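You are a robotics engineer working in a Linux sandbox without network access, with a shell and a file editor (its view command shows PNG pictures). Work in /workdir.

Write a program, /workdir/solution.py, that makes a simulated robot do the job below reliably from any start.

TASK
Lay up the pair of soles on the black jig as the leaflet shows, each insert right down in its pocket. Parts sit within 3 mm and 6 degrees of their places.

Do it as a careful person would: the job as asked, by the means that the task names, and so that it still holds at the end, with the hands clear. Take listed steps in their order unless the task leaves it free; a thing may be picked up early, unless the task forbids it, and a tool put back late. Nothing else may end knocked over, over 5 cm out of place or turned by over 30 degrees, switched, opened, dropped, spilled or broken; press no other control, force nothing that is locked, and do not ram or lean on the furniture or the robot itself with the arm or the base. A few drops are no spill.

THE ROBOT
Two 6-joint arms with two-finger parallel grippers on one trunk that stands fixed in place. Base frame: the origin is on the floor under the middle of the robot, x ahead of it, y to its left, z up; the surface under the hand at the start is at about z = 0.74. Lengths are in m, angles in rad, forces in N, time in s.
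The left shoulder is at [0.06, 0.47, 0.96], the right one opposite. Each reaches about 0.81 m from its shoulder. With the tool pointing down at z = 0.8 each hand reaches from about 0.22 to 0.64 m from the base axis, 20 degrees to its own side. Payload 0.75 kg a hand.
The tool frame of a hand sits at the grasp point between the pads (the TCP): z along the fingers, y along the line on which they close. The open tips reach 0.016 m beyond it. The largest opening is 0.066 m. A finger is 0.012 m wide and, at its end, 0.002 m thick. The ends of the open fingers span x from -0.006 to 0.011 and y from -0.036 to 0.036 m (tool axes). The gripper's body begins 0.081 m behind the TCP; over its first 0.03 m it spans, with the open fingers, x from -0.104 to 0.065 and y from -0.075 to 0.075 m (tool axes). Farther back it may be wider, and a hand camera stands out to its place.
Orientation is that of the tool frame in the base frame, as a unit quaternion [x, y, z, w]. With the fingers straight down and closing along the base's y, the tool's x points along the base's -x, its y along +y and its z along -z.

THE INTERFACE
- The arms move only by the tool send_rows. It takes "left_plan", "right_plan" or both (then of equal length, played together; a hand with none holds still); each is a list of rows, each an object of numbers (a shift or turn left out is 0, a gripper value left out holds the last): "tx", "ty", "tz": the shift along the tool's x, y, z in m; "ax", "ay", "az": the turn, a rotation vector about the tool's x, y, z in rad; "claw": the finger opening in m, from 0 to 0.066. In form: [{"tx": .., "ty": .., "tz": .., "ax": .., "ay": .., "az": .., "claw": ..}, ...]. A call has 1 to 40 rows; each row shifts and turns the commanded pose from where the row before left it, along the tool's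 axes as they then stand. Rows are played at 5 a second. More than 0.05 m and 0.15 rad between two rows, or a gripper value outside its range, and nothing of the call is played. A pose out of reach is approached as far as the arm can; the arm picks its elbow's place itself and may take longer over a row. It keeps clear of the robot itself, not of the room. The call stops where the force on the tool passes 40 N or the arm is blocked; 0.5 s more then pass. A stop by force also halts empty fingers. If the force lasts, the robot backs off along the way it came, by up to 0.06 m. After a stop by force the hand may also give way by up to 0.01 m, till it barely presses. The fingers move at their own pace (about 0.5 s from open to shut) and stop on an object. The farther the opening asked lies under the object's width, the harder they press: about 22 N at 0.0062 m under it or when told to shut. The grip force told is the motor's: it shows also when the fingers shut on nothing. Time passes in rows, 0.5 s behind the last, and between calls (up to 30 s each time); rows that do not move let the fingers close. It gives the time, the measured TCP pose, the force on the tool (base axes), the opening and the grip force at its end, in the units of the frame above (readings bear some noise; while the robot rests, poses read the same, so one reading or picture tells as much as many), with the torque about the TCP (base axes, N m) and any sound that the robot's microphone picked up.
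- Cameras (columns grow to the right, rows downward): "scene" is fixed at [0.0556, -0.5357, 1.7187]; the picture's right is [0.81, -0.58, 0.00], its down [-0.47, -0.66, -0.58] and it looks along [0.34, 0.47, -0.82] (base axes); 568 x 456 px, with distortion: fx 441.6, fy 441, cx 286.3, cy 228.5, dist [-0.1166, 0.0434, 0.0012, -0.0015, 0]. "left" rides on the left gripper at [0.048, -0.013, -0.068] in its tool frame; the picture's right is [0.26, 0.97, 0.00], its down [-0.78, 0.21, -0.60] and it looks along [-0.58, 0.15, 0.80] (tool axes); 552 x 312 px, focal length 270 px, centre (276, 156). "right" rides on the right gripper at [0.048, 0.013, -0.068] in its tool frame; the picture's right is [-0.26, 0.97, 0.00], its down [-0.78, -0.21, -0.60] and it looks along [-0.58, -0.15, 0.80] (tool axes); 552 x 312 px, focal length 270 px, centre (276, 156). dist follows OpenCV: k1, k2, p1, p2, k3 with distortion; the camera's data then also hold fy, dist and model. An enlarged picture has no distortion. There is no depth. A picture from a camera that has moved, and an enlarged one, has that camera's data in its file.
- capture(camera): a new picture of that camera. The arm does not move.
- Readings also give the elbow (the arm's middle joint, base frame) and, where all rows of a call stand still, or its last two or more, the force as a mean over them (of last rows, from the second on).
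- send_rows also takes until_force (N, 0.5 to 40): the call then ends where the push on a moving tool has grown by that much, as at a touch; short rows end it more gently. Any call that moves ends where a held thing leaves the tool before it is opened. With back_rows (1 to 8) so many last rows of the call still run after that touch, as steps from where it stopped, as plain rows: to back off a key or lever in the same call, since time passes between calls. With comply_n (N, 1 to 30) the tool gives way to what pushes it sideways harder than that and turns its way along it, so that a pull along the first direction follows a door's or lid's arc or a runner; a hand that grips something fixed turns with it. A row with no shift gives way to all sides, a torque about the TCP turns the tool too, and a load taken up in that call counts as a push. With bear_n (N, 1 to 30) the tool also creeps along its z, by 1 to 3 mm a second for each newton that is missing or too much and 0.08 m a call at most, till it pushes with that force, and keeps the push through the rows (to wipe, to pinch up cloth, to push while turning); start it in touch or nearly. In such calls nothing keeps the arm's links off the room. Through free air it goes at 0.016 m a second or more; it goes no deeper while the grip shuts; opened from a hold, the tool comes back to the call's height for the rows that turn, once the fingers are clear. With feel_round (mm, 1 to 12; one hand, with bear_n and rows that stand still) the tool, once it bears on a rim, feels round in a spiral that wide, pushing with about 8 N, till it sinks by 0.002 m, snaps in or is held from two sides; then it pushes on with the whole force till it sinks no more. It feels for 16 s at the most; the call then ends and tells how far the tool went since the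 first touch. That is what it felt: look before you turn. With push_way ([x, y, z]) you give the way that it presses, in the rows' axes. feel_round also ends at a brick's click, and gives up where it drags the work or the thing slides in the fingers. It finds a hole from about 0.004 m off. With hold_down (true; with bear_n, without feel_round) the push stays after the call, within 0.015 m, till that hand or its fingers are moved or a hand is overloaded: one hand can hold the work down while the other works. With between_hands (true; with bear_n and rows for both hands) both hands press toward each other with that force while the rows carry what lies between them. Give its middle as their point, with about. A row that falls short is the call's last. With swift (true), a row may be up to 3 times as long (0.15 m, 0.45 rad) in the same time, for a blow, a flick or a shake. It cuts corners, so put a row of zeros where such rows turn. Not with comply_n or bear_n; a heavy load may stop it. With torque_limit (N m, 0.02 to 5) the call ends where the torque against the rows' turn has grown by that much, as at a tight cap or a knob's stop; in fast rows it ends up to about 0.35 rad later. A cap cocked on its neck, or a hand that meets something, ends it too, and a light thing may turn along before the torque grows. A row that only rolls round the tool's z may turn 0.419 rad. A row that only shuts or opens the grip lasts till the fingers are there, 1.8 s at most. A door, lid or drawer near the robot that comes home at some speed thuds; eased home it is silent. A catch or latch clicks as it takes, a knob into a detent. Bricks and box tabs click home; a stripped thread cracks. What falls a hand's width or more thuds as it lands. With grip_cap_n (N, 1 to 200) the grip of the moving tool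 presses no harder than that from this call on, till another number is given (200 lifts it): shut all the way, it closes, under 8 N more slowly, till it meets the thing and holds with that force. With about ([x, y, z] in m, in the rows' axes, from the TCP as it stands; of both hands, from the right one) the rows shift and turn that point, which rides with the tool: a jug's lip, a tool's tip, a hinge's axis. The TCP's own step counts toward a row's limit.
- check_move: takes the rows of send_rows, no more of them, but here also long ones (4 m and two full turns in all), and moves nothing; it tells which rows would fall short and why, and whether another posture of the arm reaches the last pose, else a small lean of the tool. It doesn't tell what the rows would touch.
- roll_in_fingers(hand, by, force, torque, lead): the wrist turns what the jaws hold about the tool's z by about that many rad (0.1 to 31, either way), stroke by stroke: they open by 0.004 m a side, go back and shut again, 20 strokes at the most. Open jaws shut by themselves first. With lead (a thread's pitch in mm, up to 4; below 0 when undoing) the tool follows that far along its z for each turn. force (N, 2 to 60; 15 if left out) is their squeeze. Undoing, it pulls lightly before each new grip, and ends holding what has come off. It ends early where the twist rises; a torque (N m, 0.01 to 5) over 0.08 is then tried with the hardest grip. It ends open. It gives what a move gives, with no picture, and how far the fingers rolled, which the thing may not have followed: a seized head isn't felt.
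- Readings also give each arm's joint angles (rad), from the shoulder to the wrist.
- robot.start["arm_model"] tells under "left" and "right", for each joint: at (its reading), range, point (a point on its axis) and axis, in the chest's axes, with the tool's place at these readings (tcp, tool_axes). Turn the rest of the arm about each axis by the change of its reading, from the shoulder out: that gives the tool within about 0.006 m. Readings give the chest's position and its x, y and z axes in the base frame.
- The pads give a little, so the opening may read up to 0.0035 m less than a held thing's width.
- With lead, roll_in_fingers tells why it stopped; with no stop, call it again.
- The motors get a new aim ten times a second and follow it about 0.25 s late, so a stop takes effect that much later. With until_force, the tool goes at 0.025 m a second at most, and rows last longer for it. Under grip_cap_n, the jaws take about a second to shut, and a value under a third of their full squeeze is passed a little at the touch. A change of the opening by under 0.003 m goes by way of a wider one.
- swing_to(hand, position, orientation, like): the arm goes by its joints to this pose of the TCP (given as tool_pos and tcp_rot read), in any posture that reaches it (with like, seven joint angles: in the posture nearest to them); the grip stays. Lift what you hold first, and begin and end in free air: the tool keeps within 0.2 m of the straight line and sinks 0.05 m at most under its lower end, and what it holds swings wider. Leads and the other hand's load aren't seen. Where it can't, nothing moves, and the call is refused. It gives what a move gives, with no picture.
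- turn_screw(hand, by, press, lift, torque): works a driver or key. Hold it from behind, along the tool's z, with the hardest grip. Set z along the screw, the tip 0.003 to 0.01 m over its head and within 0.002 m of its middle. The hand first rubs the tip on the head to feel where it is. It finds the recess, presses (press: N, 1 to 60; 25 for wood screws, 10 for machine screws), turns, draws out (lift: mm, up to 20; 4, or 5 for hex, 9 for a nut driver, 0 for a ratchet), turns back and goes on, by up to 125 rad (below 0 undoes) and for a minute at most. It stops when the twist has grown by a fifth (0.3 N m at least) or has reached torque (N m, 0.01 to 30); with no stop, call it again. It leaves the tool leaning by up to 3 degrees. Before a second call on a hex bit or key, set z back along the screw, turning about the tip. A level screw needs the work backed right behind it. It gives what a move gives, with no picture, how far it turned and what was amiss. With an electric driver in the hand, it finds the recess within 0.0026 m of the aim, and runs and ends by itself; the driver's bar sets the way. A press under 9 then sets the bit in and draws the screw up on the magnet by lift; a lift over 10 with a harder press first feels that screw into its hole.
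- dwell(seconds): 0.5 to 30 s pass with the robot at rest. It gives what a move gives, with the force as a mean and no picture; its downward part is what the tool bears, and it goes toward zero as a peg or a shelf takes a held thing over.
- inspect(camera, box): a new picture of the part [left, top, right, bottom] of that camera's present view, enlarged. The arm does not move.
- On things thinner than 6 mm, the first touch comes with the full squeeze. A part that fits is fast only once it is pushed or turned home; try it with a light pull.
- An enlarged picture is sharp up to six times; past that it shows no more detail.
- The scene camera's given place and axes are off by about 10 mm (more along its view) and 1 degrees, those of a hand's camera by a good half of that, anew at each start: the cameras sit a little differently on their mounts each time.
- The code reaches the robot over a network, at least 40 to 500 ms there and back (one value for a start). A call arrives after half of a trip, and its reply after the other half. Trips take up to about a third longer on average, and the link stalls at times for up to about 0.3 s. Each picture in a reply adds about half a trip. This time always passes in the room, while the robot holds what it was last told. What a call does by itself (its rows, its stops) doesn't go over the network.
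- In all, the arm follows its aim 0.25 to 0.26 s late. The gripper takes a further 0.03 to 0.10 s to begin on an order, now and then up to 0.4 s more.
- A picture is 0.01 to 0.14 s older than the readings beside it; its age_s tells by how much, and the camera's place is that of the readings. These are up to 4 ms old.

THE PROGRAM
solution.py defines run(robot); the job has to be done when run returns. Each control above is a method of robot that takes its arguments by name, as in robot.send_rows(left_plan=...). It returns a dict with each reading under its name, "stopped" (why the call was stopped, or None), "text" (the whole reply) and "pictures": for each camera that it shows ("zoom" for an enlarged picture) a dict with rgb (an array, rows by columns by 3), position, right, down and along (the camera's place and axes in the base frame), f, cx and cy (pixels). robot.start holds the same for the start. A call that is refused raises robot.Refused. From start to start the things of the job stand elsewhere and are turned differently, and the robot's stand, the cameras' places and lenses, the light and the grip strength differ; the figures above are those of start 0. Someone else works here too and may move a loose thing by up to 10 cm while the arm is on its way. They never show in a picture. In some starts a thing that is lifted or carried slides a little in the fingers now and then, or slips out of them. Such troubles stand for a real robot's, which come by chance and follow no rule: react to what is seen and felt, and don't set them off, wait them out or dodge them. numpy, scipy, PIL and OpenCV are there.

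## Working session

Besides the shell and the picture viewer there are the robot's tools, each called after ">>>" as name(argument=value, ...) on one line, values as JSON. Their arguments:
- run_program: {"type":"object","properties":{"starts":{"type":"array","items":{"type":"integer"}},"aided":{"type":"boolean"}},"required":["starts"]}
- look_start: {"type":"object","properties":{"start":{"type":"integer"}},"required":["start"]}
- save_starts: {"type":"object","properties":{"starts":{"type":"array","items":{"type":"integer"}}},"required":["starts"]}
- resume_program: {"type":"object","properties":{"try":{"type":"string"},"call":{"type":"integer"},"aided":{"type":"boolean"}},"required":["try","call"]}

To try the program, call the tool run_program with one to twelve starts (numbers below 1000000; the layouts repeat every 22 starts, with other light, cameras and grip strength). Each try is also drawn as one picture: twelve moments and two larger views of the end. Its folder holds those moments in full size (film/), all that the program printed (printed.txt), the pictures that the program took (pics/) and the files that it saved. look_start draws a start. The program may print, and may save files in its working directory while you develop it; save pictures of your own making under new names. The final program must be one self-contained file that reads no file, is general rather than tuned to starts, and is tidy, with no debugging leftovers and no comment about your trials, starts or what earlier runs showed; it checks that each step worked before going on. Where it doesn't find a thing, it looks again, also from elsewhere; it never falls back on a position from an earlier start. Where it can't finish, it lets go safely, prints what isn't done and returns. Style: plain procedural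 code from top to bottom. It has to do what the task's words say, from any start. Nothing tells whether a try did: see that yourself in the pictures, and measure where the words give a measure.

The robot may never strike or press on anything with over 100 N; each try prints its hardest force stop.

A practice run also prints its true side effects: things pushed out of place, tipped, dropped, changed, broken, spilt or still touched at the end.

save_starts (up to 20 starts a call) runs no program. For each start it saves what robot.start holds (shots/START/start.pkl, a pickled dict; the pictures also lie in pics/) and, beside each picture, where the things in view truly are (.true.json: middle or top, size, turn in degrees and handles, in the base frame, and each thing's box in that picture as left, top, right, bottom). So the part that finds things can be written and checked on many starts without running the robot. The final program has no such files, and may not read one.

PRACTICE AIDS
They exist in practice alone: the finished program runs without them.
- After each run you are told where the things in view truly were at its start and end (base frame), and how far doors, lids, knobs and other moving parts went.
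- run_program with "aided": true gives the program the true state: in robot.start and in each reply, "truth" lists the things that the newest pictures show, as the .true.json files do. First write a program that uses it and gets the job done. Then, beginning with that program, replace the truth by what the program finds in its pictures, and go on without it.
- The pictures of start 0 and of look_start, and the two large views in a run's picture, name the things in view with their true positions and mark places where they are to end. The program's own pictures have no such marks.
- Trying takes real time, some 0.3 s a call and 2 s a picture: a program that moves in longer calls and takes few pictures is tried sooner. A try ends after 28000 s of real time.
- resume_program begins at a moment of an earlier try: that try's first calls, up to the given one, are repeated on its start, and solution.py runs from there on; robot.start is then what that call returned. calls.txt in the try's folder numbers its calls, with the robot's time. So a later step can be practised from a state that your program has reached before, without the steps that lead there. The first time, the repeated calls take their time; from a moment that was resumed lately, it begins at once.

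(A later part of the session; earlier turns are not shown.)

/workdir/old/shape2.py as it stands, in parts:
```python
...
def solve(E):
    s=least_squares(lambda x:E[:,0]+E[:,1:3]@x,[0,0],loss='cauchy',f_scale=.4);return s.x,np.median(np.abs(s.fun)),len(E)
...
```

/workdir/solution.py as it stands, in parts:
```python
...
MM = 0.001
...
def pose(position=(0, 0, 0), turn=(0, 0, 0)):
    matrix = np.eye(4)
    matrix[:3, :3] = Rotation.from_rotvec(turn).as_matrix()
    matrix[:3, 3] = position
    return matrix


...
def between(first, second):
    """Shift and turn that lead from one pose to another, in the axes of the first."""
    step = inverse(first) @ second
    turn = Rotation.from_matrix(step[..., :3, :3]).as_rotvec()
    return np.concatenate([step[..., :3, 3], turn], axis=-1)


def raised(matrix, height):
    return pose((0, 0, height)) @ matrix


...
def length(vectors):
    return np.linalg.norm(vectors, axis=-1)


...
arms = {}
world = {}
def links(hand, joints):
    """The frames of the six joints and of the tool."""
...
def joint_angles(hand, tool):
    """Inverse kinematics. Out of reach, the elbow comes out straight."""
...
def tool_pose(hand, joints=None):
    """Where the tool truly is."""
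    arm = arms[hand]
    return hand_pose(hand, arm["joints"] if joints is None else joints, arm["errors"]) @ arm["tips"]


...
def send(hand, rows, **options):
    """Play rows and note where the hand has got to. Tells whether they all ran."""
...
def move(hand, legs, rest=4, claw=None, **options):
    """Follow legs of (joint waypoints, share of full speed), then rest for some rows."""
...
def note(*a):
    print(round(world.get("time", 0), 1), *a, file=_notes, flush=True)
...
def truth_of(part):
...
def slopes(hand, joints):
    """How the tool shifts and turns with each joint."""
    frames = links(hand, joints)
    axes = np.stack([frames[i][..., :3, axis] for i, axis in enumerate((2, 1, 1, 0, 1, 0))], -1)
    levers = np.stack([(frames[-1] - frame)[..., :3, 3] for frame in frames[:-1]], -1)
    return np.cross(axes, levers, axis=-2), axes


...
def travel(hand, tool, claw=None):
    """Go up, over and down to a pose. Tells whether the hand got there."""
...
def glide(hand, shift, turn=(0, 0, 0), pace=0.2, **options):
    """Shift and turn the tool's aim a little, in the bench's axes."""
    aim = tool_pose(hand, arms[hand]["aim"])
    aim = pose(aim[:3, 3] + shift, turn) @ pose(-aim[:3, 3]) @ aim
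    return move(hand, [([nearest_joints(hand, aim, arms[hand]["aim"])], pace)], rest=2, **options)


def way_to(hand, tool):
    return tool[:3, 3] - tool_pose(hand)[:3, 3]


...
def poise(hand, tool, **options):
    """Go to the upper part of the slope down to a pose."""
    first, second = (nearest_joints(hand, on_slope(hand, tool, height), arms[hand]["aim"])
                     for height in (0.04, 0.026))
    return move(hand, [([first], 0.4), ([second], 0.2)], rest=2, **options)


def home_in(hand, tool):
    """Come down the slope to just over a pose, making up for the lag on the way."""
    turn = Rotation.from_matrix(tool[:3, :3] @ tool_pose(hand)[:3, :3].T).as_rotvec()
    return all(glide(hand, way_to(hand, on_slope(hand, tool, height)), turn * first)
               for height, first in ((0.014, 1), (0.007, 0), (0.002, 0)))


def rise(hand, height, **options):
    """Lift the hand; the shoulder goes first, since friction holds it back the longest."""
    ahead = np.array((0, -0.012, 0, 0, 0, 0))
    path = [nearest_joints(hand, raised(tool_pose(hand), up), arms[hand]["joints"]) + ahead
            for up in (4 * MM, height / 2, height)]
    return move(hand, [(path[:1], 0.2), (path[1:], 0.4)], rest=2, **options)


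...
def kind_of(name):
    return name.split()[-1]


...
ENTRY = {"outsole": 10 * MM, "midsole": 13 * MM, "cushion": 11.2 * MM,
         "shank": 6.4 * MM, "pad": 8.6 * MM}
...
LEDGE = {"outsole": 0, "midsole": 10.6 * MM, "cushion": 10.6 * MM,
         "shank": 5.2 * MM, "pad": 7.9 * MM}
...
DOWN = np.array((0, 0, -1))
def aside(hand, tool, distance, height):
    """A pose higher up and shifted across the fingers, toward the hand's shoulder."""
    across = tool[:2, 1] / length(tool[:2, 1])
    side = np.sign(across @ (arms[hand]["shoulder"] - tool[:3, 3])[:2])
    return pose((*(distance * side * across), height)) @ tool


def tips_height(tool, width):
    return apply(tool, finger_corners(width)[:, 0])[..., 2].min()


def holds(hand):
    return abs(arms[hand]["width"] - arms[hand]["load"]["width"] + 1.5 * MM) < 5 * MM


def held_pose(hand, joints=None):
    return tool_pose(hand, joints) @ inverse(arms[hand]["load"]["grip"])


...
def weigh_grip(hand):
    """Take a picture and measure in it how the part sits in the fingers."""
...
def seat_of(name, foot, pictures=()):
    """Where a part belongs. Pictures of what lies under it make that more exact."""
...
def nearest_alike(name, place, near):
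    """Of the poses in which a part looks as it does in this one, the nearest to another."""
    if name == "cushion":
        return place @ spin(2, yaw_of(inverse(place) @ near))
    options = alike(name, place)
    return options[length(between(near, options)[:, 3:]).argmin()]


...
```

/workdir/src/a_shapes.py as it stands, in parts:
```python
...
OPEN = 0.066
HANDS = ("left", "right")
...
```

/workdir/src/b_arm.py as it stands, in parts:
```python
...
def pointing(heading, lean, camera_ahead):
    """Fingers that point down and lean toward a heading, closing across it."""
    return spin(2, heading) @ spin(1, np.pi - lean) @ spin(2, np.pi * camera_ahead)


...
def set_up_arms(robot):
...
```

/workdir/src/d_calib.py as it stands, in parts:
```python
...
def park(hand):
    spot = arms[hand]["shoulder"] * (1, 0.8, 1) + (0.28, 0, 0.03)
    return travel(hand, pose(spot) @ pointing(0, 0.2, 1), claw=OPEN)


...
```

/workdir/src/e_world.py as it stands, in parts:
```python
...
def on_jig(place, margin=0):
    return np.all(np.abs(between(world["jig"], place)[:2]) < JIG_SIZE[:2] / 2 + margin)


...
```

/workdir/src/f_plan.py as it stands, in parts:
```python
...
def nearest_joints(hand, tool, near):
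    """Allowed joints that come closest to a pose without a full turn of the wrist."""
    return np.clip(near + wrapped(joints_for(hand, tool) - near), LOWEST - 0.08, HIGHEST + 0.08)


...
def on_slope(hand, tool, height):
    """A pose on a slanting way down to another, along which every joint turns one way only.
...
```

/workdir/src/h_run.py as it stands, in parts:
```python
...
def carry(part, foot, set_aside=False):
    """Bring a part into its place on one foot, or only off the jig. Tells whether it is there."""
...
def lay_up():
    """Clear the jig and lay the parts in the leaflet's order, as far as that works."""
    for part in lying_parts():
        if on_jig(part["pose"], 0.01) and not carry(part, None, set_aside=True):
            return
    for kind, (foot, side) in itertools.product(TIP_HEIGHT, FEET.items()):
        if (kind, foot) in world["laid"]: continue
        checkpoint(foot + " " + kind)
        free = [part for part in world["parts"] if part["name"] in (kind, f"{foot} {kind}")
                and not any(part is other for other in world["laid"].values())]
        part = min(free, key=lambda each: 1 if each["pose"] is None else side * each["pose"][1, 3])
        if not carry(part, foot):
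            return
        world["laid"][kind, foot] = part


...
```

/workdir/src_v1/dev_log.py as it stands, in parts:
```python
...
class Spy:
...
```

View /workdir/runs/017_start1/film.png

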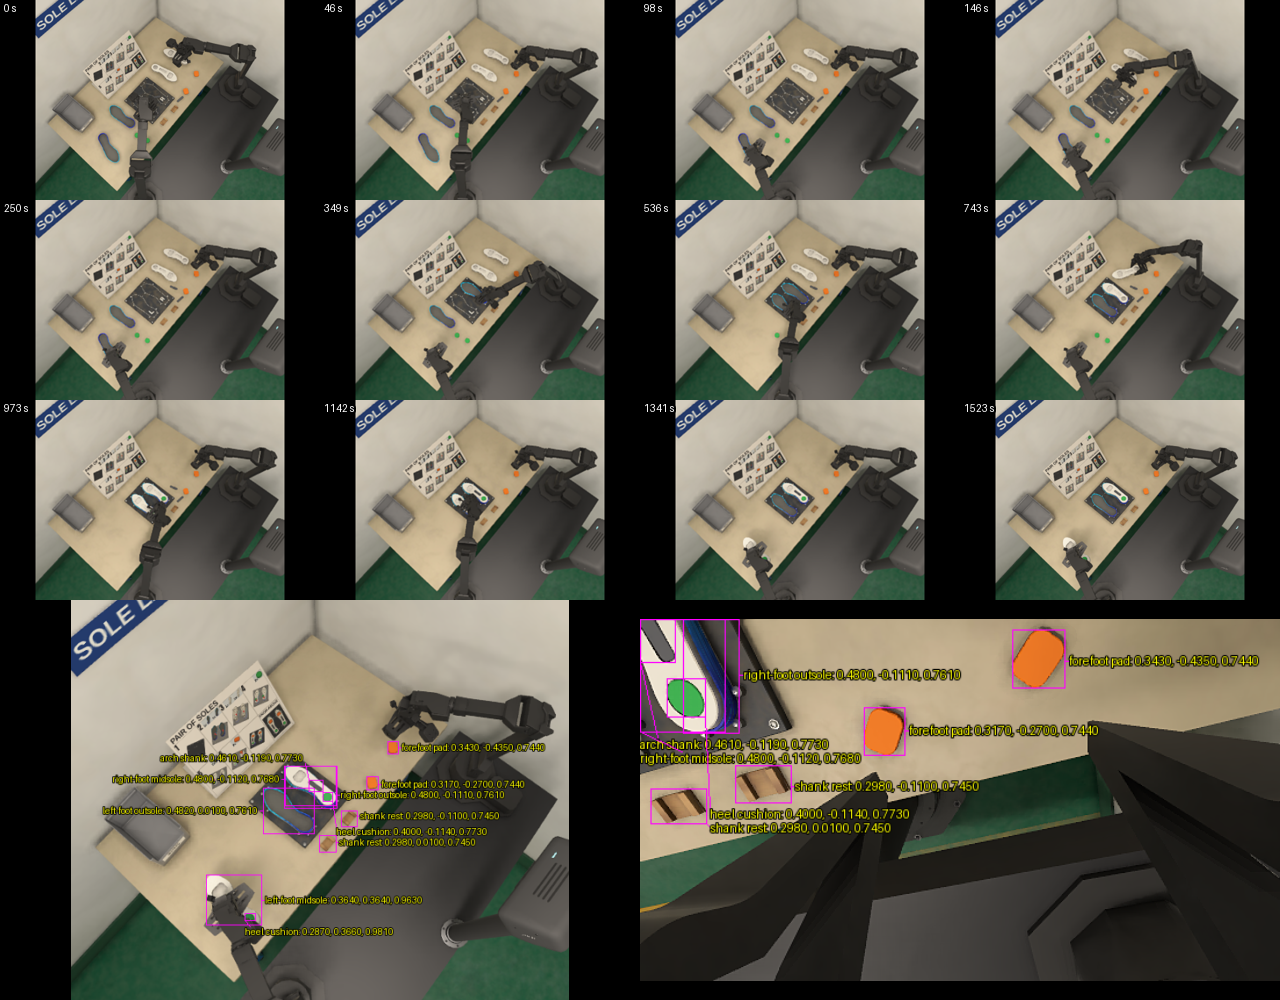

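```bash
cd /workdir && cat mk.sh && cat > src/x6.py <<'EOF'
RESUME = '/workdir/runs/017_start1/state493.pkl'

def wrist_glide(hand, shift, yaw=0, rest=1):
    arm = arms[hand]
    shifts, turns = slopes(hand, arm["joints"])
    d = np.linalg.solve(np.vstack([shifts[:2, 3:], turns[2:, 3:]]), (*shift[:2], yaw))
    return move(hand, [([arm["aim"] + np.r_[0, 0, 0, d]], 0.3)], rest=rest)

def state(hand, seat, label):
    r = world["reply"]
    note("   ", label, np.round(between(seat, held_pose(hand)) * 1000, 1), "lag", np.round((arms[hand]["aim"] - arms[hand]["joints"]) * 1000), "F", r[hand + "_ft_force"])

def insert(part, hand, foot, seat):
    name, kind, load = part["name"], kind_of(part["name"]), arms[hand]["load"]
    world["tag"] = "insert"
    robot = world["robot"]
    for trial, (method, off) in enumerate([(m, o) for o in ((2.5, 0), (0, 2.5), (-2.5, 0), (0, -2.5)) for m in ("servo", "feel")]):
        travel(hand, aside(hand, seat @ load["grip"], 0.04, 0.07))
        pictures = [weigh_grip(hand)]
        poise(hand, raised(seat, ENTRY[kind]) @ load["grip"])
        pictures.append(weigh_grip(hand))
        seat = nearest_alike(name, seat_of(name, foot, pictures), seat)
        goal = pose((off[0] * MM, off[1] * MM, 0)) @ seat
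        home_in(hand, raised(goal, ENTRY[kind]) @ load["grip"])
        depth = max(LEDGE[kind] - tips_height(load["grip"], arms[hand]["width"]), 0)
        note("TRIAL", trial, method, off, "depth", round(depth * 1000, 1))
        state(hand, seat, "over")
        miss = way_to(hand, seat @ load["grip"])
        glide(hand, DOWN * (1.5 * MM - miss[2] - depth), pace=0.1)
        state(hand, seat, "down")
        if method == "servo":
            for k in range(10):
                miss = way_to(hand, seat @ load["grip"])
                if -miss[2] < depth + 0.7 * MM: break
                step = miss[:2] * max(1, 2 * MM / length(miss[:2]))
                wrist_glide(hand, step)
                state(hand, seat, "servo")
        else:
            way = (tool_pose(hand)[:3, :3].T @ DOWN).tolist()
            try:
                send(hand, [{"tx": 0.0}] * 3, bear_n=8, feel_round=6, push_way=way)
                note(world["reply"]["text"][:700].replace("\n", " "))
            except robot.Refused as e:
                note("refused", e)
            state(hand, seat, "felt")
        weigh_grip(hand)
        state(hand, seat, "seen")
        note("   truth", truth_of(dict(part, pose=seat)))
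        rise(hand, 0.05)
        if method == "feel":
            t = links(hand, arms[hand]["joints"])[-1]
            t = raised(t, 0.02)
            robot.swing_to(hand=hand, position=t[:3, 3].tolist(), orientation=Rotation.from_matrix(t[:3, :3]).as_quat().tolist())
            arms[hand]["aim"] = joint_angles(hand, t)
            send(hand, [{"tx": 0.0}])
            state(hand, seat, "swung")
        if not holds(hand): break
    raise SystemExit
EOF
./mk.sh x6.py; wc -l solution.py
```

```text
#!/bin/bash
cd /workdir/src; cat $(ls [a-c]_*.py) dev_log.py $(ls [d-h]_*.py | grep -v dev_) "$@" > ../solution.py; python -m py_compile ../solution.py && wc -l ../solution.py
1578 ../solution.py
1578 solution.py
```

>>> resume_program(try="017_start1", call=493, aided=true)

```text
start 1: the program ran to its end; ended at 1137 s after 72 calls; force stops 1, the hardest at 40 N; side effects: none; picture: runs/018_start1/film.png
truly, at the start (base frame, m): left-foot outsole middle [0.55, 0.171, 0.749], turned 3.0 degrees; left-foot midsole middle [0.534, -0.284, 0.752], turned -171.0 degrees; heel cushion middle [0.377, 0.202, 0.746], turned 44.0 degrees; arch shank middle [0.454, -0.094, 0.755], turned 48.0 degrees; forefoot pad middle [0.317, -0.27, 0.744], turned -128.0 degrees; right-foot outsole middle [0.467, 0.391, 0.749], turned 162.0 degrees; right-foot midsole middle [0.556, -0.455, 0.752], turned 5.0 degrees; heel cushion middle [0.299, 0.184, 0.746], turned 137.0 degrees; arch shank middle [0.312, -0.195, 0.743], turned 81.0 degrees; forefoot pad middle [0.343, -0.435, 0.744], turned 43.0 degrees; shank rest middle [0.298, 0.01, 0.745], turned -90.0 degrees; shank rest middle [0.298, -0.11, 0.745], turned -90.0 degrees
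truly, at the end (base frame, m): left-foot outsole middle [0.481, 0.01, 0.761], turned -1.0 degrees; left-foot midsole middle [0.481, 0.01, 0.768], turned -1.0 degrees; heel cushion middle [0.402, 0.012, 0.773], turned 20.0 degrees; arch shank middle [0.405, -0.235, 0.743], turned -165.0 degrees; forefoot pad middle [0.317, -0.27, 0.744], turned -128.0 degrees; right-foot outsole middle [0.48, -0.111, 0.761], turned 0.0 degrees; right-foot midsole middle [0.479, -0.111, 0.768], turned 0.0 degrees; heel cushion middle [0.399, -0.113, 0.773], turned -23.0 degrees; arch shank middle [0.312, -0.195, 0.743], turned 81.0 degrees; forefoot pad middle [0.343, -0.435, 0.744], turned 43.0 degrees; shank rest middle [0.298, -0.11, 0.745], turned -90.0 degrees; shank rest middle [0.298, 0.01, 0.745], turned -90.0 degrees
Not done: the right shank is not in its place.
Not done: the left shank is not in its place.
Not done: the right pad is not in its place.
Not done: the left pad is not in its place.
```

```bash
cd /workdir && ls runs | tail -3 && cat runs/018_start1/notes.txt | cut -c1-400 | head -80; cat runs/018_start1/printed.txt | tail -20
```

```text
017_start1
017_start3
018_start1
985.5 plan left outsole right cost 5.6 take 0.0 lean 0.52 False [ 0.56 -0.26  0.74] -0.52
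983.2   look left outsole 1 fit 0.69 seen 0.58 wider -0.00 [  2.5686  -1.7747   4.6259  21.0976   7.087  -17.8287] z 0.7579
986.4   look left outsole 2 fit 0.53 seen 1.20 wider -0.00 [-2.1737  1.9047 -4.493  59.4655 47.4369 11.5505] z 0.7534
1007.2 likeliest left outsole [0.3, 0.08, -0.13, -0.34] False
1066.5 likeliest left outsole [0.3, 0.06, -0.13, -0.2] False
1128.2 likeliest left outsole [0.3, 0.06, -0.05, -0.38] False
Not done: the right shank is not in its place.
Not done: the left shank is not in its place.
Not done: the right pad is not in its place.
Not done: the left pad is not in its place.
```

```bash
cd /workdir && python - <<'EOF'
import re
p='src/h_run.py';s=open(p).read()
s=s.replace("""        if on_jig(part["pose"], 0.01) and not carry(part, None, set_aside=True):""","""        if not world["laid"] and on_jig(part["pose"], 0.01) and not carry(part, None, set_aside=True):""")
open(p,'w').write(s)
EOF
./mk.sh x6.py
```

```text
1578 ../solution.py
```

>>> resume_program(try="017_start1", call=493, aided=true)

```text
start 1: the program ran to its end; ended at 1246 s after 128 calls; force stops 0; side effects: su shank l is still touched; picture: runs/019_start1/film.png
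truly, at the start (base frame, m): left-foot outsole middle [0.55, 0.171, 0.749], turned 3.0 degrees; left-foot midsole middle [0.534, -0.284, 0.752], turned -171.0 degrees; heel cushion middle [0.377, 0.202, 0.746], turned 44.0 degrees; arch shank middle [0.454, -0.094, 0.755], turned 48.0 degrees; forefoot pad middle [0.317, -0.27, 0.744], turned -128.0 degrees; right-foot outsole middle [0.467, 0.391, 0.749], turned 162.0 degrees; right-foot midsole middle [0.556, -0.455, 0.752], turned 5.0 degrees; heel cushion middle [0.299, 0.184, 0.746], turned 137.0 degrees; arch shank middle [0.312, -0.195, 0.743], turned 81.0 degrees; forefoot pad middle [0.343, -0.435, 0.744], turned 43.0 degrees; shank rest middle [0.298, 0.01, 0.745], turned -90.0 degrees; shank rest middle [0.298, -0.11, 0.745], turned -90.0 degrees
truly, at the end (base frame, m): left-foot outsole middle [0.481, 0.01, 0.761], turned -1.0 degrees; left-foot midsole middle [0.481, 0.01, 0.768], turned -1.0 degrees; heel cushion middle [0.402, 0.012, 0.773], turned 20.0 degrees; arch shank middle [0.46, -0.146, 0.798], turned 2.0 degrees; forefoot pad middle [0.317, -0.27, 0.744], turned -128.0 degrees; right-foot outsole middle [0.481, -0.112, 0.761], turned 0.0 degrees; right-foot midsole middle [0.481, -0.112, 0.768], turned 0.0 degrees; heel cushion middle [0.401, -0.114, 0.773], turned -23.0 degrees; arch shank middle [0.312, -0.195, 0.743], turned 81.0 degrees; shank rest middle [0.298, -0.11, 0.745], turned -90.0 degrees; shank rest middle [0.298, 0.01, 0.745], turned -90.0 degrees; leaflet middle [0.804, -0.073, 0.873], turned -92.0 degrees
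```

```bash
cd /workdir && grep -v "held fit\|seat fit" runs/019_start1/notes.txt | cut -c1-700 | head -120
```

```text
985.5 CHECKPOINT 493 right shank
985.5 plan shank right cost 0.0 take 0.0 lean 0.42 True [ 0.4606 -0.1128  0.7693] 0.02
985.4   look shank 1 fit 1.00 seen 1.00 wider -0.21 [ 2.2722 -1.3503 -1.6511  0.      1.927   1.5986] z 0.7383
988.5   look shank 2 fit 1.00 seen 2.00 wider -0.15 [-0.1765  0.015   0.1662  0.     -0.9464  1.883 ] z 0.7385
999.1   gripped [-1.145  -0.206   0.2851] [-1.4413 -0.3092  0.0852] width 14.8 of 16.0
1017.6 TRIAL 0 servo (2.5, 0) depth 3.2
1017.6     over [ 1.8 -0.4  9.4  5.1 -7.9  2. ] lag [ 1.  8. -2. -1.  5.  1.] F [2.5, 1.2, 3.6]
1019.3     down [ 2.8 -0.3  4.2  2.8 -9.5  3.5] lag [ 1. 11.  2. -2. -2.  7.] F [-1.6, -1.3, 7.5]
1020.6     servo [ 2.8 -0.4  4.1  2.8 -9.5  3.5] lag [ 2. 11.  2. 19.  2. -9.] F [-2.0, -3.7, 8.8]
1022.0     servo [ 2.9 -0.6  3.9  8.1  3.5  6.3] lag [ 8. 11.  6. 14.  5.  3.] F [0.1, -1.2, 9.2]
1023.3     servo [ 2.5 -0.6  4.  12.4 14.6  4.9] lag [11. 11. 10. 17.  3.  4.] F [-1.4, -5.9, 8.5]
1024.7     servo [ 2.4 -0.7  3.9 20.5 25.5  4.2] lag [17. 12. 11. 16.  8.  9.] F [0.0, -3.8, 11.1]
1026.2     servo [ 1.7 -0.6  3.9 22.4 33.1  4.4] lag [19. 12. 13. 27.  6.  5.] F [6.3, 2.3, 9.1]
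1027.5     servo [ 1.  -0.7  3.8 31.9 42.5 -2.1] lag [23. 15. 12. 27.  9.  1.] F [4.4, -0.7, 11.3]
1028.8     servo [ 0.5 -0.4  3.4 43.3 50.  -8.1] lag [26. 16. 10. 26. 13. -3.] F [9.4, 4.1, 11.1]
1028.8     seen [-0.3 -0.5  3.9 43.8 40.1  1.1] lag [25. 16. 13. 18.  8.  2.] F [9.4, 4.1, 11.1]
1028.8    truth {'centre': [0.46, -0.117, 0.777], 'yaw': 0.0, 'tilt': 4, 'foot_top_z': [0.772, 0.782]}
1043.4 TRIAL 1 feel (2.5, 0) depth 3.6
1043.4     over [ 1.5 -0.8  7.4 -1.8 -1.9 -3.7] lag [ 5.  4. -1. -8.  1. 11.] F [-1.0, -1.6, 4.3]
1045.1     down [ 2.1 -0.3  4.8  1.7 -4.2 -1. ] lag [  6.   9.  -1. -10.   2.  16.] F [-0.8, -1.0, 6.3]
1062.7 time_s: 1062.7 left_tool_pos: [0.3491, 0.3667, 0.9898] left_tcp_rot: [0.991, -0.002, 0.134, 0.018] left_ft_force: [0.2, -0.9, -0.2] left_mean force: [0.7, -0.44, -0.18] left_torque: [-0.02, -0.02, 0.02] left_width: 0.0659 left_grip_force: 0.1 left_joint angles: [0.386, -0.307, 0.0, 2.154, -0.079, 1.031, -2.728] left_elbow: [0.0318, 0.4836, 1.2617] right_tool_pos: [0.4597, -0.1265, 0.789] right_tcp_rot: [0.974, 0.019, 0.225, 0.004] right_ft_force: [2.6, -2.9, 10.6] right_mean force: [2.66, 1.1, 10.87] right_torque: [0.48, -0.15, 0.15] right_width: 0.0147 right_grip_force: 30.7 right_joint angles: [0.833, 0.665, 0.0, 1.593, -0.571, 0.644, -1.927] right_elbow: [0.2173, -0.2974, 1.1604] r
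1062.7     felt [  1.   -0.4   4.3  31.9 -43.9  50.1] lag [  8.  37. -74.  51. 102. -11.] F [2.6, -2.9, 10.6]
1062.7     seen [ -0.3   0.1   4.5  33.9 -55.7  60.9] lag [  5.  37. -73.  43. 100.  -7.] F [2.6, -2.9, 10.6]
1062.7    truth {'centre': [0.46, -0.118, 0.777], 'yaw': 3.0, 'tilt': 3, 'foot_top_z': [0.773, 0.781]}
1068.5     swung [-24.3  -9.3  36.    5.8 -18.3 126.7] lag [  0. -30. -11.  -1.   2.  -2.] F [1.5, 1.8, -6.9]
1079.4 TRIAL 2 servo (0, 2.5) depth 3.2
1079.4     over [ 2.6  3.6 10.5  3.3 -4.7 -3.6] lag [ 1. -7.  1. -6. -7.  3.] F [1.3, 1.9, 3.1]
1081.1     down [  4.2   4.7   6.7   7.8 -12.7   5.3] lag [ 2.  2. -1. -5. -4. 11.] F [2.4, 1.7, 8.0]
1082.4     servo [ 2.1  1.1  5.1 -7.2 -2.5 -1.4] lag [ 2.  1. -1.  5.  8. -7.] F [1.2, -0.3, 6.5]
1083.8     servo [  1.4   0.1   5.  -13.2   1.3  -2.5] lag [  2.   0.   1.  13.  10. -14.] F [0.3, -0.5, 6.4]
1085.1     servo [  0.4  -1.8   4.5 -15.1  16.8  -5.1] lag [ 7.  0.  4.  4.  6. -4.] F [-2.3, -4.6, 5.9]
1086.4     servo [  0.4  -1.9   4.4 -13.2  18.6  -4.8] lag [ 8.  1.  3. 12.  2. -6.] F [5.0, 3.4, 6.1]
1087.8     servo [ 0.5 -2.   4.1 -7.5 24.  -4. ] lag [12.  1.  2. 12. -1. -1.] F [0.7, -1.9, 9.2]
1089.1     servo [ 0.9 -1.6  3.9 -1.3 27.8 -5.1] lag [15.  1.  4. 14. -4.  1.] F [5.7, 4.1, 9.7]
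1090.4     servo [ 1.  -1.4  3.9  7.2 29.6 -7.8] lag [17.  3.  0. 20.  1. -5.] F [4.5, 2.6, 12.2]
1091.8     servo [ 0.9 -1.5  3.9 13.1 40.8 -9. ] lag [22.  2.  4. 14. -5.  4.] F [-0.8, -5.8, 10.6]
1093.1     servo [  0.8  -1.6   3.9  19.1  48.4 -10.2] lag [26.  3.  5. 15. -7.  7.] F [1.4, -2.1, 9.1]
1094.4     servo [  1.   -1.1   3.9  31.8  51.9 -14.3] lag [30.  6.  1. 19. -0.  3.] F [0.8, -5.5, 11.8]
1094.4     seen [-0.5 -0.5  4.5 33.8 74.4 -4.5] lag [29.  6.  1. 13. -2.  6.] F [0.8, -5.5, 11.8]
1094.4    truth {'centre': [0.46, -0.119, 0.777], 'yaw': 0.0, 'tilt': 7, 'foot_top_z': [0.77, 0.783]}
1108.6 TRIAL 3 feel (0, 2.5) depth 4.2
1108.6     over [ 0.7  2.8  9.  -5.2 -4.3 -3.8] lag [ 3. -5. -9. -3. -3.  1.] F [-2.8, -4.7, 4.6]
1110.4     down [ 2.   3.9  6.2 -2.  -8.2  0.9] lag [ 4. -0. -6. -5. -4.  9.] F [-3.0, -3.6, 8.0]
1127.9 time_s: 1127.9 left_tool_pos: [0.349, 0.3669, 0.9902] left_tcp_rot: [0.991, -0.001, 0.135, 0.018] left_ft_force: [0.6, -0.4, 0.4] left_mean force: [0.1, -0.12, 0.01] left_torque: [-0.02, -0.01, 0.0] left_width: 0.0659 left_grip_force: 0.0 left_joint angles: [0.386, -0.307, 0.0, 2.154, -0.077, 1.031, -2.728] left_elbow: [0.0268, 0.4831, 1.265] right_tool_pos: [0.4603, -0.1206, 0.7902] right_tcp_rot: [0.981, -0.007, 0.194, 0.026] right_ft_force: [-6.7, -12.4, 10.8] right_mean force: [0.72, 0.25, 11.07] right_torque: [0.06, -0.09, 0.17] right_width: 0.0148 right_grip_force: 30.9 right_joint angles: [0.838, 0.709, 0.0, 1.482, -0.471, 0.78, -1.979] right_elbow: [0.2184, -0.2907, 1.1454] ri
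1127.9     felt [  2.4   4.9   5.3  -0.6 -18.8 -14.8] lag [ -1.  -5.  -4.  15.  -3. -27.] F [-6.7, -12.4, 10.8]
1127.9     seen [  0.9   5.8   5.7   0.4 -17.3 -24.9] lag [ -3.  -5.  -2.   9.  -6. -23.] F [-6.7, -12.4, 10.8]
1127.9    truth {'centre': [0.462, -0.113, 0.778], 'yaw': -1.0, 'tilt': 3, 'foot_top_z': [0.773, 0.782]}
1133.0     swung [-19.9   5.2  34.8 -55.1  31.4 -21. ] lag [  0. -33. -11.  -1.   1.  -3.] F [0.8, 1.0, -6.5]
1144.1 TRIAL 4 servo (-2.5, 0) depth 4.7
1144.1     over [-2.8 -0.4  7.9 -1.3 -1.5 -3.7] lag [ 4. -6. -2. -6. -3.  4.] F [0.0, -1.0, 3.6]
1145.9     down [-2.3  0.2  5.9  0.7 -5.1 -3.4] lag [ 3. -1. -2. -4. -4.  4.] F [-2.3, -2.4, 7.1]
1147.2     servo [ -1.    0.8   5.8  -1.4 -16.5  -1.5] lag [ 1. -3. -2. -3. -4.  2.] F [-7.5, -7.8, 8.1]
1148.5     servo [ -0.6   0.9   5.9  -5.7 -20.5  -0.1] lag [ -1.  -4.  -1. -10.  -6.   7.] F [-9.4, -9.2, 6.9]
1149.9     servo [  2.3   0.3   5.9 -10.2 -35.7   3.5] lag [-2. -7. -2. -0.  4. -0.] F [-0.7, 0.0, 4.2]
1151.2     servo [  2.2  -0.1   5.6 -11.8 -36.    1.2] lag [ -2.  -7.  -1.  14.   9. -14.] F [3.7, 5.5, 4.1]
1151.2     seen [  1.1   0.5   6.1 -10.  -43.1  -5.7] lag [-4. -6. -1.  8.  8. -9.] F [3.7, 5.5, 4.1]
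1151.2    truth {'centre': [0.462, -0.118, 0.778], 'yaw': 0.0, 'tilt': 2, 'foot_top_z': [0.773, 0.782]}
1165.2 TRIAL 5 feel (-2.5, 0) depth 5.4
1165.2     over [-2.6  0.2  9.   4.6 -6.3 -1. ] lag [ 1. -6. -2. -3. -1.  1.] F [1.2, 1.3, 4.4]
1166.9     down [-2.2  0.4  6.6  5.1 -9.8 -2.9] lag [ 1. -1. -1. -1. -5. -2.] F [-1.3, 0.5, 8.2]
1184.5 time_s: 1184.5 left_tool_pos: [0.349, 0.3669, 0.9902] left_tcp_rot: [0.991, -0.001, 0.135, 0.018] left_ft_force: [-0.1, -0.1, -0.3] left_mean force: [-0.04, -0.03, -0.01] left_torque: [-0.01, -0.02, 0.0] left_width: 0.0659 left_grip_force: 0.0 left_joint angles: [0.386, -0.309, 0.0, 2.154, -0.077, 1.031, -2.73] left_elbow: [0.0268, 0.4831, 1.265] right_tool_pos: [0.4598, -0.1265, 0.789] right_tcp_rot: [0.98, 0.014, 0.198, 0.001] right_ft_force: [-0.8, 0.2, 8.1] right_mean force: [2.79, 2.94, 10.69] right_torque: [0.46, -0.29, 0.11] right_width: 0.0147 right_grip_force: 31.5 right_joint angles: [0.817, 0.674, 0.0, 1.559, -0.463, 0.679, -2.025] right_elbow: [0.2219, -0.2981, 1.1552] rig
1184.5     felt [  1.8  -0.7   6.1  40.5 -39.1  35.7] lag [ 14.  18. -52.  21.  84.   8.] F [-0.8, 0.2, 8.1]
1184.5     seen [  0.8  -0.1   6.1  42.4 -45.5  23. ] lag [ 13.  17. -51.  14.  82.  13.] F [-0.8, 0.2, 8.1]
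1184.5    truth {'centre': [0.461, -0.118, 0.777], 'yaw': 2.0, 'tilt': 4, 'foot_top_z': [0.773, 0.782]}
1190.0     swung [ -5.  -22.5  34.3   9.1 -12.1  43.1] lag [ -0. -32.  -9.   8.   9. -12.] F [5.9, 6.5, -6.8]
1200.9 TRIAL 6 servo (0, -2.5) depth 5.8
1200.9     over [-0.6 -3.4  7.4 -5.  -2.6 -0.3] lag [ 1. -6. -3. -4. -4.  5.] F [-0.3, -1.7, 3.7]
1202.5     down [-0.3 -3.2  7.1 -2.6 -4.4 -1.9] lag [ 1. -0. -3. -5. -7.  5.] F [-3.2, -2.6, 6.1]
1203.8     servo [  1.6  -0.1   6.9  14.4 -14.1  -4.9] lag [ 1. -2. -3.  7. -2. -7.] F [-2.3, -3.4, 6.1]
1205.1     servo [ 1.5 -0.   6.7 12.3 -8.7  4.8] lag [ 3. -3. -1. 12. -1.  2.] F [-2.6, -3.8, 6.0]
1206.5     servo [ 1.2  0.2  6.5 21.9 -0.8 -3.8] lag [ 7. -3. -1. 11.  4. -5.] F [-1.4, -4.0, 5.9]
1206.5     seen [  0.1   0.6   6.2  22.8 -50.8 -16.1] lag [ 5. -3.  2.  4.  1. -2.] F [-1.4, -4.0, 5.9]
1206.5    truth {'centre': [0.461, -0.118, 0.778], 'yaw': 0.0, 'tilt': 4, 'foot_top_z': [0.772, 0.783]}
1220.6 TRIAL 7 feel (0, -2.5) depth 5.9
1220.6     over [ 0.7 -1.8 13.8 -2.3 -5.1  5.6] lag [ 3. -8. -1. -3. -4.  6.] F [2.0, 1.5, 3.9]
1222.5     down [ 0.2 -0.7  6.8  1.5 -8.5  8.1] lag [ 1. -2. -4. -2. -1.  5.] F [1.0, 0.8, 4.8]
1240.1 time_s: 1240.1 left_tool_pos: [0.349, 0.3669, 0.9902] left_tcp_rot: [0.991, -0.001, 0.135, 0.018] left_ft_force: [-0.1, -0.4, -0.2] left_mean force: [-0.01, -0.01, 0.06] left_torque: [0.02, 0.01, 0.01] left_width: 0.0659 left_grip_force: 0.0 left_joint angles: [0.386, -0.309, 0.0, 2.154, -0.077, 1.031, -2.73] left_elbow: [0.0268, 0.4831, 1.265] right_tool_pos: [0.4619, -0.1268, 0.7886] right_tcp_rot: [0.981, 0.017, 0.193, 0.0] right_ft_force: [-5.4, -2.1, 16.3] right_mean force: [2.39, 3.74, 10.67] right_torque: [0.47, -0.27, 0.22] right_width: 0.0147 right_grip_force: 31.2 right_joint angles: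 [0.808, 0.679, 0.0, 1.546, -0.44, 0.686, -2.056] right_elbow: [0.2215, -0.3016, 1.1568] righ
1240.1     felt [  4.   -0.7   6.3  41.4 -48.7  37. ] lag [ 10.  17. -60.  34.  96. -10.] F [-5.4, -2.1, 16.3]
1240.1     seen [  3.8  -0.2   6.5  42.1 -50.   53.8] lag [  9.  16. -56.  26.  91.  -4.] F [-5.4, -2.1, 16.3]
1240.1    truth {'centre': [0.464, -0.119, 0.777], 'yaw': 2.0, 'tilt': 3, 'foot_top_z': [0.774, 0.781]}
1245.6     swung [  1.3 -28.1  26.3   6.2 -13.8  49.6] lag [ -0. -33.  -7.   5.   7. -10.] F [5.1, 6.3, -6.2]
```

```bash
cd /workdir && cat src/x4.py; sed -n 1,59p src/x3.py | head -70; head -c 1500 runs/019_start1/calls.txt | tail -5; python - <<'EOF'
import pickle
L,a,w=pickle.load(open('/workdir/runs/019_start1/log.pkl','rb'))
print(w['reply']['text'][-900:])
EOF
```

```text
def slant(hand, tool):
    """The level offset, per unit of height, from which a descent turns every joint one way."""
    joints = joints_for(hand, tool)
    out = np.array((np.cos(joints[0]), np.sin(joints[0]), 0))
    side = np.cross((0, 0, 1), out)
    up, across = (joints_for(hand, pose(0.005 * way) @ tool)[3] - joints[3] for way in (np.array((0, 0, 1)), side))
    return 0.18 * out + 0.3 * side * (1 if up * across > 0 else -1)


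def run(robot):
    robot = Spy(robot)
    set_up_arms(robot)
    for hand in HANDS: park(hand)
    np.set_printoptions(formatter={'float':lambda x:f'{x:5.1f}'})
    for hand, side in (("left", 1), ("right", -1)):
        arm = arms[hand]
        for x, y, lean, heading in ((0.45, 0.01, 0.42, 0), (0.51, 0.01, 0.52, 0), (0.40, -0.11, 0.52, -0.9), (0.36, 0.27, 0.3, -0.5), (0.56, 0.3, 0.42, 0.8)):
            y = y if side > 0 else -0.1 - y if abs(y) < 0.2 else -y
            tool = pose((x, y, 0.81)) @ pointing(side * heading, lean, 1)
            way = slant(hand, tool)
            def go(poses, pace=0.2): move(hand, [([nearest_joints(hand, p, arm["aim"]) for p in poses], pace)], rest=2)
            def miss(goal):
                now = tool_pose(hand)
                return goal[:3, 3] - now[:3, 3], Rotation.from_matrix(goal[:3, :3] @ now[:3, :3].T).as_rotvec()
            for method in (0, 1):
                if not travel(hand, raised(tool, 0.08), OPEN): continue
                note(hand, x, y, lean, "method", method)
                shift, turned = np.zeros(3), tool.copy()
                if method == 0:
                    for i, height in enumerate((0.012, 0.005, 0.002, 0.002)):
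                        aim = raised(pose(shift) @ turned, height)
                        go([pose(0.024 * way) @ raised(aim, 0.03), raised(aim, 0.006), aim])
                        e, r = miss(raised(tool, height))
                        note(f"  {height*1000:4.0f}", -e * 1000, -r * 1000)
                        if i < 3: shift += e
                        if i == 0: turned[:3, :3] = Rotation.from_rotvec(r).as_matrix() @ turned[:3, :3]
                else:
                    for i, (height, off) in enumerate(((0.04, 0.034), (0.026, 0.02), (0.014, 0.008), (0.007, 0.002), (0.002, 0))):
                        go([pose(off * way + shift) @ raised(turned, height)])
                        e, r = miss(pose(off * way) @ raised(tool, height))
                        note(f"  {height*1000:4.0f}", -e * 1000, -r * 1000)
                        if 0 < i < 4: shift += e
                        if i == 1: turned[:3, :3] = Rotation.from_rotvec(r).as_matrix() @ turned[:3, :3]
                for height in (-0.002, -0.008):
                    go([raised(pose(shift) @ turned, height)])
                    e, r = miss(raised(tool, height))
                    note(f"  {height*1000:4.0f}", -e * 1000, -r * 1000)
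        park(hand)
def get_ready(robot):
    set_up_arms(robot)
    for hand in HANDS: park(hand)
    overview, close_ups, sightings = [], [], []
    for hand in HANDS:
        world["tag"] = "survey"
        pictures = survey(hand)
        world["tag"] = "jig"
        close_ups += calibrate(hand, pictures, sightings)
        note_table_colour(hand, pictures)
        overview += pictures
        park(hand)
    find_parts(overview, close_ups)
    map_ground(overview)


def carry(part, foot, set_aside=False):
    for attempt in range(6):
        if part["pose"] is None: return False
        base, offset = seat_of(part["name"], foot) if not set_aside else (None, pose((-0.02, -0.06 * FEET[foot], 0.03)))
        step = plan(part, (base["pose"] if base else world["jig"]) @ offset, set_aside)
        if not step: return False
        grip, start, end, last = step
        hand = grip["hand"]
        for other in HANDS:
            if other != hand and world.get("busy") == other: park(other)
        world["busy"] = hand
        if not take(part, grip, start): continue
        done = insert(part, hand, foot, end) if last else lay_down(part, hand, end)
        if done and (last or set_aside):
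            world["tag"] = "check"
            pictures = [photo(hand)]
            tool = tool_pose(hand)
            move(hand, [([nearest_joints(hand, pose((*aside(hand, tool, 0.04), 0.04)) @ tool, arms[hand]["joints"])], 0.6)], claw=OPEN, rest=2)
            pictures.append(photo(hand))
            seen = look_at(part, pictures, part["pose"])
            if seen is not None: part["pose"] = seen
            note("RESULT", part["name"], foot, truth_of(part))
            return True


def run(robot):
    robot = Spy(robot)
    try:
        get_ready(robot)
        checkpoint("ready")
        for part in lying_parts():
            if part["name"] == "shank" and part["pose"][2, 3] > TABLE + 0.008:
                carry(part, "left" if part["pose"][1, 3] > -0.05 else "right", True)
        for kind in TIP_HEIGHT:
            for foot, side in FEET.items():
                checkpoint(foot + " " + kind)
                options = [p for p in lying_parts() if p["name"] in (kind, f"{foot} {kind}") and not p["place"]]
                part = min(options, key=lambda p: p["pose"][1, 3] * side)
                if not carry(part, foot): return
                part["place"] = foot
        park(world["busy"])
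    finally:
        dump()
73 215.5 s send_rows
74 217.5 s send_rows
75 219.3 s send_rows
76 220.9 s send_rows
77 222.4 s send_rotime_s: 1245.6
left_tool_pos: [0.349, 0.3669, 0.9902]
left_tcp_rot: [0.991, -0.001, 0.135, 0.018]
left_ft_force: [0.1, -0.3, -0.6]
left_mean force: [0.1, -0.2, 0.41]
left_torque: [0.0, 0.01, 0.01]
left_width: 0.0659
left_grip_force: 0.2
left_joint angles: [0.386, -0.309, 0.0, 2.154, -0.077, 1.031, -2.73]
left_elbow: [0.0268, 0.4831, 1.265]
right_tool_pos: [0.4583, -0.1529, 0.8091]
right_tcp_rot: [0.985, 0.018, 0.171, 0.017]
right_ft_force: [5.1, 6.3, -6.2]
right_mean force: [5.86, 5.56, -6.89]
right_torque: [0.17, -0.23, 0.14]
right_width: 0.0148
right_grip_force: 30.9
right_joint angles: [0.773, 0.602, 0.0, 1.597, -0.386, 0.747, -2.147]
right_elbow: [0.2165, -0.3173, 1.1731]
right joints allow a turn about the tool's z of: [5.236, -0.873]
chest position: [0.0001, -0.0, 0.96]
chest axes: [[1.0, 0.0, 0.0], [0.0, 1.0, 0.0], [0.0, 0.0, 1.0]]
stops so far: 1, the hardest at 40 N
```

```bash
cd /workdir && cat > src/x7.py <<'EOF'
RESUME = None
def run(robot):
    robot = Spy(robot)
    set_up_arms(robot)
    for hand in HANDS: park(hand)
    np.set_printoptions(formatter={'float':lambda x:f'{x:5.1f}'})
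    for hand, side in (("left", 1), ("right", -1)):
        arm = arms[hand]
        for x, y, lean, heading in ((0.45, 0.01, 0.42, 0), (0.51, 0.01, 0.52, 0), (0.40, -0.11, 0.52, -0.9)):
            y = y if side > 0 else -0.1 - y
            tool = pose((x, y, 0.81)) @ pointing(side * heading, lean, 1)
            if not travel(hand, raised(tool, 0.08), OPEN): continue
            for method in (0, 1):
                note(hand, x, y, lean, "method", method)
                shift = np.zeros(3)
                for it in range(4):
                    aim = pose(shift) @ tool
                    path = [nearest_joints(hand, on_slope(hand, aim, h), arm["aim"]) for h in (0.06, 0.04, 0.02, 0.0055, 0.002)]
                    up = nearest_joints(hand, raised(aim, 0.04), arm["aim"])
                    move(hand, [([up, path[0]], 0.5), (path[1:4], 0.25), (path[4:], 0.1)], rest=2)
                    e0 = way_to(hand, raised(tool, 0.002))
                    if method:
                        send(hand, [{"az": 0.03}, {"az": -0.06}, {"az": 0.03}, {"tx": 0.0}, {"tx": 0.0}])
                    e = way_to(hand, raised(tool, 0.002))
                    r = Rotation.from_matrix(tool[:3, :3] @ tool_pose(hand)[:3, :3].T).as_rotvec()
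                    lag = arm["aim"] - arm["joints"]
                    glide(hand, DOWN * 0.005, pace=0.1)
                    e2 = way_to(hand, raised(tool, -0.003))
                    note(f"  {it}", -e0 * 1000, -e * 1000, "rot", -r * 1000, "then", -e2 * 1000, "lag", lag * 1000)
                    shift += e
        park(hand)
EOF
./mk.sh x7.py
```

```text
1551 ../solution.py
```

>>> run_program(starts=[1,3], aided=true)

```text
start 1: the program ran to its end; ended at 343 s after 130 calls; force stops 0; side effects: none; picture: runs/020_start1/film.png
truly, at the start (base frame, m): left-foot outsole middle [0.55, 0.171, 0.749], turned 3.0 degrees; left-foot midsole middle [0.534, -0.284, 0.752], turned -171.0 degrees; heel cushion middle [0.377, 0.202, 0.746], turned 44.0 degrees; arch shank middle [0.454, -0.094, 0.755], turned 48.0 degrees; forefoot pad middle [0.317, -0.27, 0.744], turned -128.0 degrees; right-foot outsole middle [0.467, 0.391, 0.749], turned 162.0 degrees; right-foot midsole middle [0.556, -0.455, 0.752], turned 5.0 degrees; heel cushion middle [0.299, 0.184, 0.746], turned 137.0 degrees; arch shank middle [0.312, -0.195, 0.743], turned 81.0 degrees; forefoot pad middle [0.343, -0.435, 0.744], turned 43.0 degrees; shank rest middle [0.298, 0.01, 0.745], turned -90.0 degrees; shank rest middle [0.298, -0.11, 0.745], turned -90.0 degrees
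truly, at the end (base frame, m): left-foot outsole middle [0.55, 0.171, 0.749], turned 3.0 degrees; left-foot midsole middle [0.534, -0.284, 0.752], turned -171.0 degrees; heel cushion middle [0.377, 0.202, 0.746], turned 44.0 degrees; arch shank middle [0.454, -0.094, 0.755], turned 48.0 degrees; forefoot pad middle [0.317, -0.27, 0.744], turned -128.0 degrees; right-foot outsole middle [0.467, 0.391, 0.749], turned 162.0 degrees; right-foot midsole middle [0.556, -0.455, 0.752], turned 5.0 degrees; heel cushion middle [0.299, 0.184, 0.746], turned 137.0 degrees; arch shank middle [0.312, -0.195, 0.743], turned 81.0 degrees; forefoot pad middle [0.343, -0.435, 0.744], turned 43.0 degrees; shank rest middle [0.298, -0.11, 0.745], turned -90.0 degrees; shank rest middle [0.298, 0.01, 0.745], turned -90.0 degrees

start 3: the program ran to its end; ended at 306 s after 130 calls; force stops 0; side effects: none; picture: runs/020_start3/film.png
truly, at the start (base frame, m): left-foot outsole middle [0.552, 0.177, 0.749], turned 2.0 degrees; left-foot midsole middle [0.512, -0.269, 0.752], turned 167.0 degrees; heel cushion middle [0.338, 0.151, 0.746], turned 73.0 degrees; arch shank middle [0.547, -0.057, 0.755], turned 154.0 degrees; forefoot pad middle [0.351, -0.287, 0.744], turned -16.0 degrees; right-foot outsole middle [0.481, 0.395, 0.749], turned 176.0 degrees; right-foot midsole middle [0.637, -0.4, 0.752], turned -177.0 degrees; heel cushion middle [0.421, 0.301, 0.746], turned -29.0 degrees; arch shank middle [0.344, -0.252, 0.749], turned -39.0 degrees; forefoot pad middle [0.364, -0.371, 0.744], turned 172.0 degrees; shank rest middle [0.348, 0.01, 0.745], turned -90.0 degrees; shank rest middle [0.348, -0.11, 0.745], turned -90.0 degrees
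truly, at the end (base frame, m): left-foot outsole middle [0.552, 0.177, 0.749], turned 2.0 degrees; left-foot midsole middle [0.512, -0.269, 0.752], turned 167.0 degrees; heel cushion middle [0.338, 0.151, 0.746], turned 73.0 degrees; arch shank middle [0.547, -0.057, 0.755], turned 154.0 degrees; forefoot pad middle [0.351, -0.287, 0.744], turned -16.0 degrees; right-foot outsole middle [0.481, 0.395, 0.749], turned 176.0 degrees; right-foot midsole middle [0.637, -0.4, 0.752], turned -177.0 degrees; heel cushion middle [0.421, 0.301, 0.746], turned -29.0 degrees; arch shank middle [0.344, -0.252, 0.749], turned -39.0 degrees; forefoot pad middle [0.364, -0.371, 0.744], turned 172.0 degrees; shank rest middle [0.348, -0.11, 0.745], turned -90.0 degrees; shank rest middle [0.348, 0.01, 0.745], turned -90.0 degrees
```

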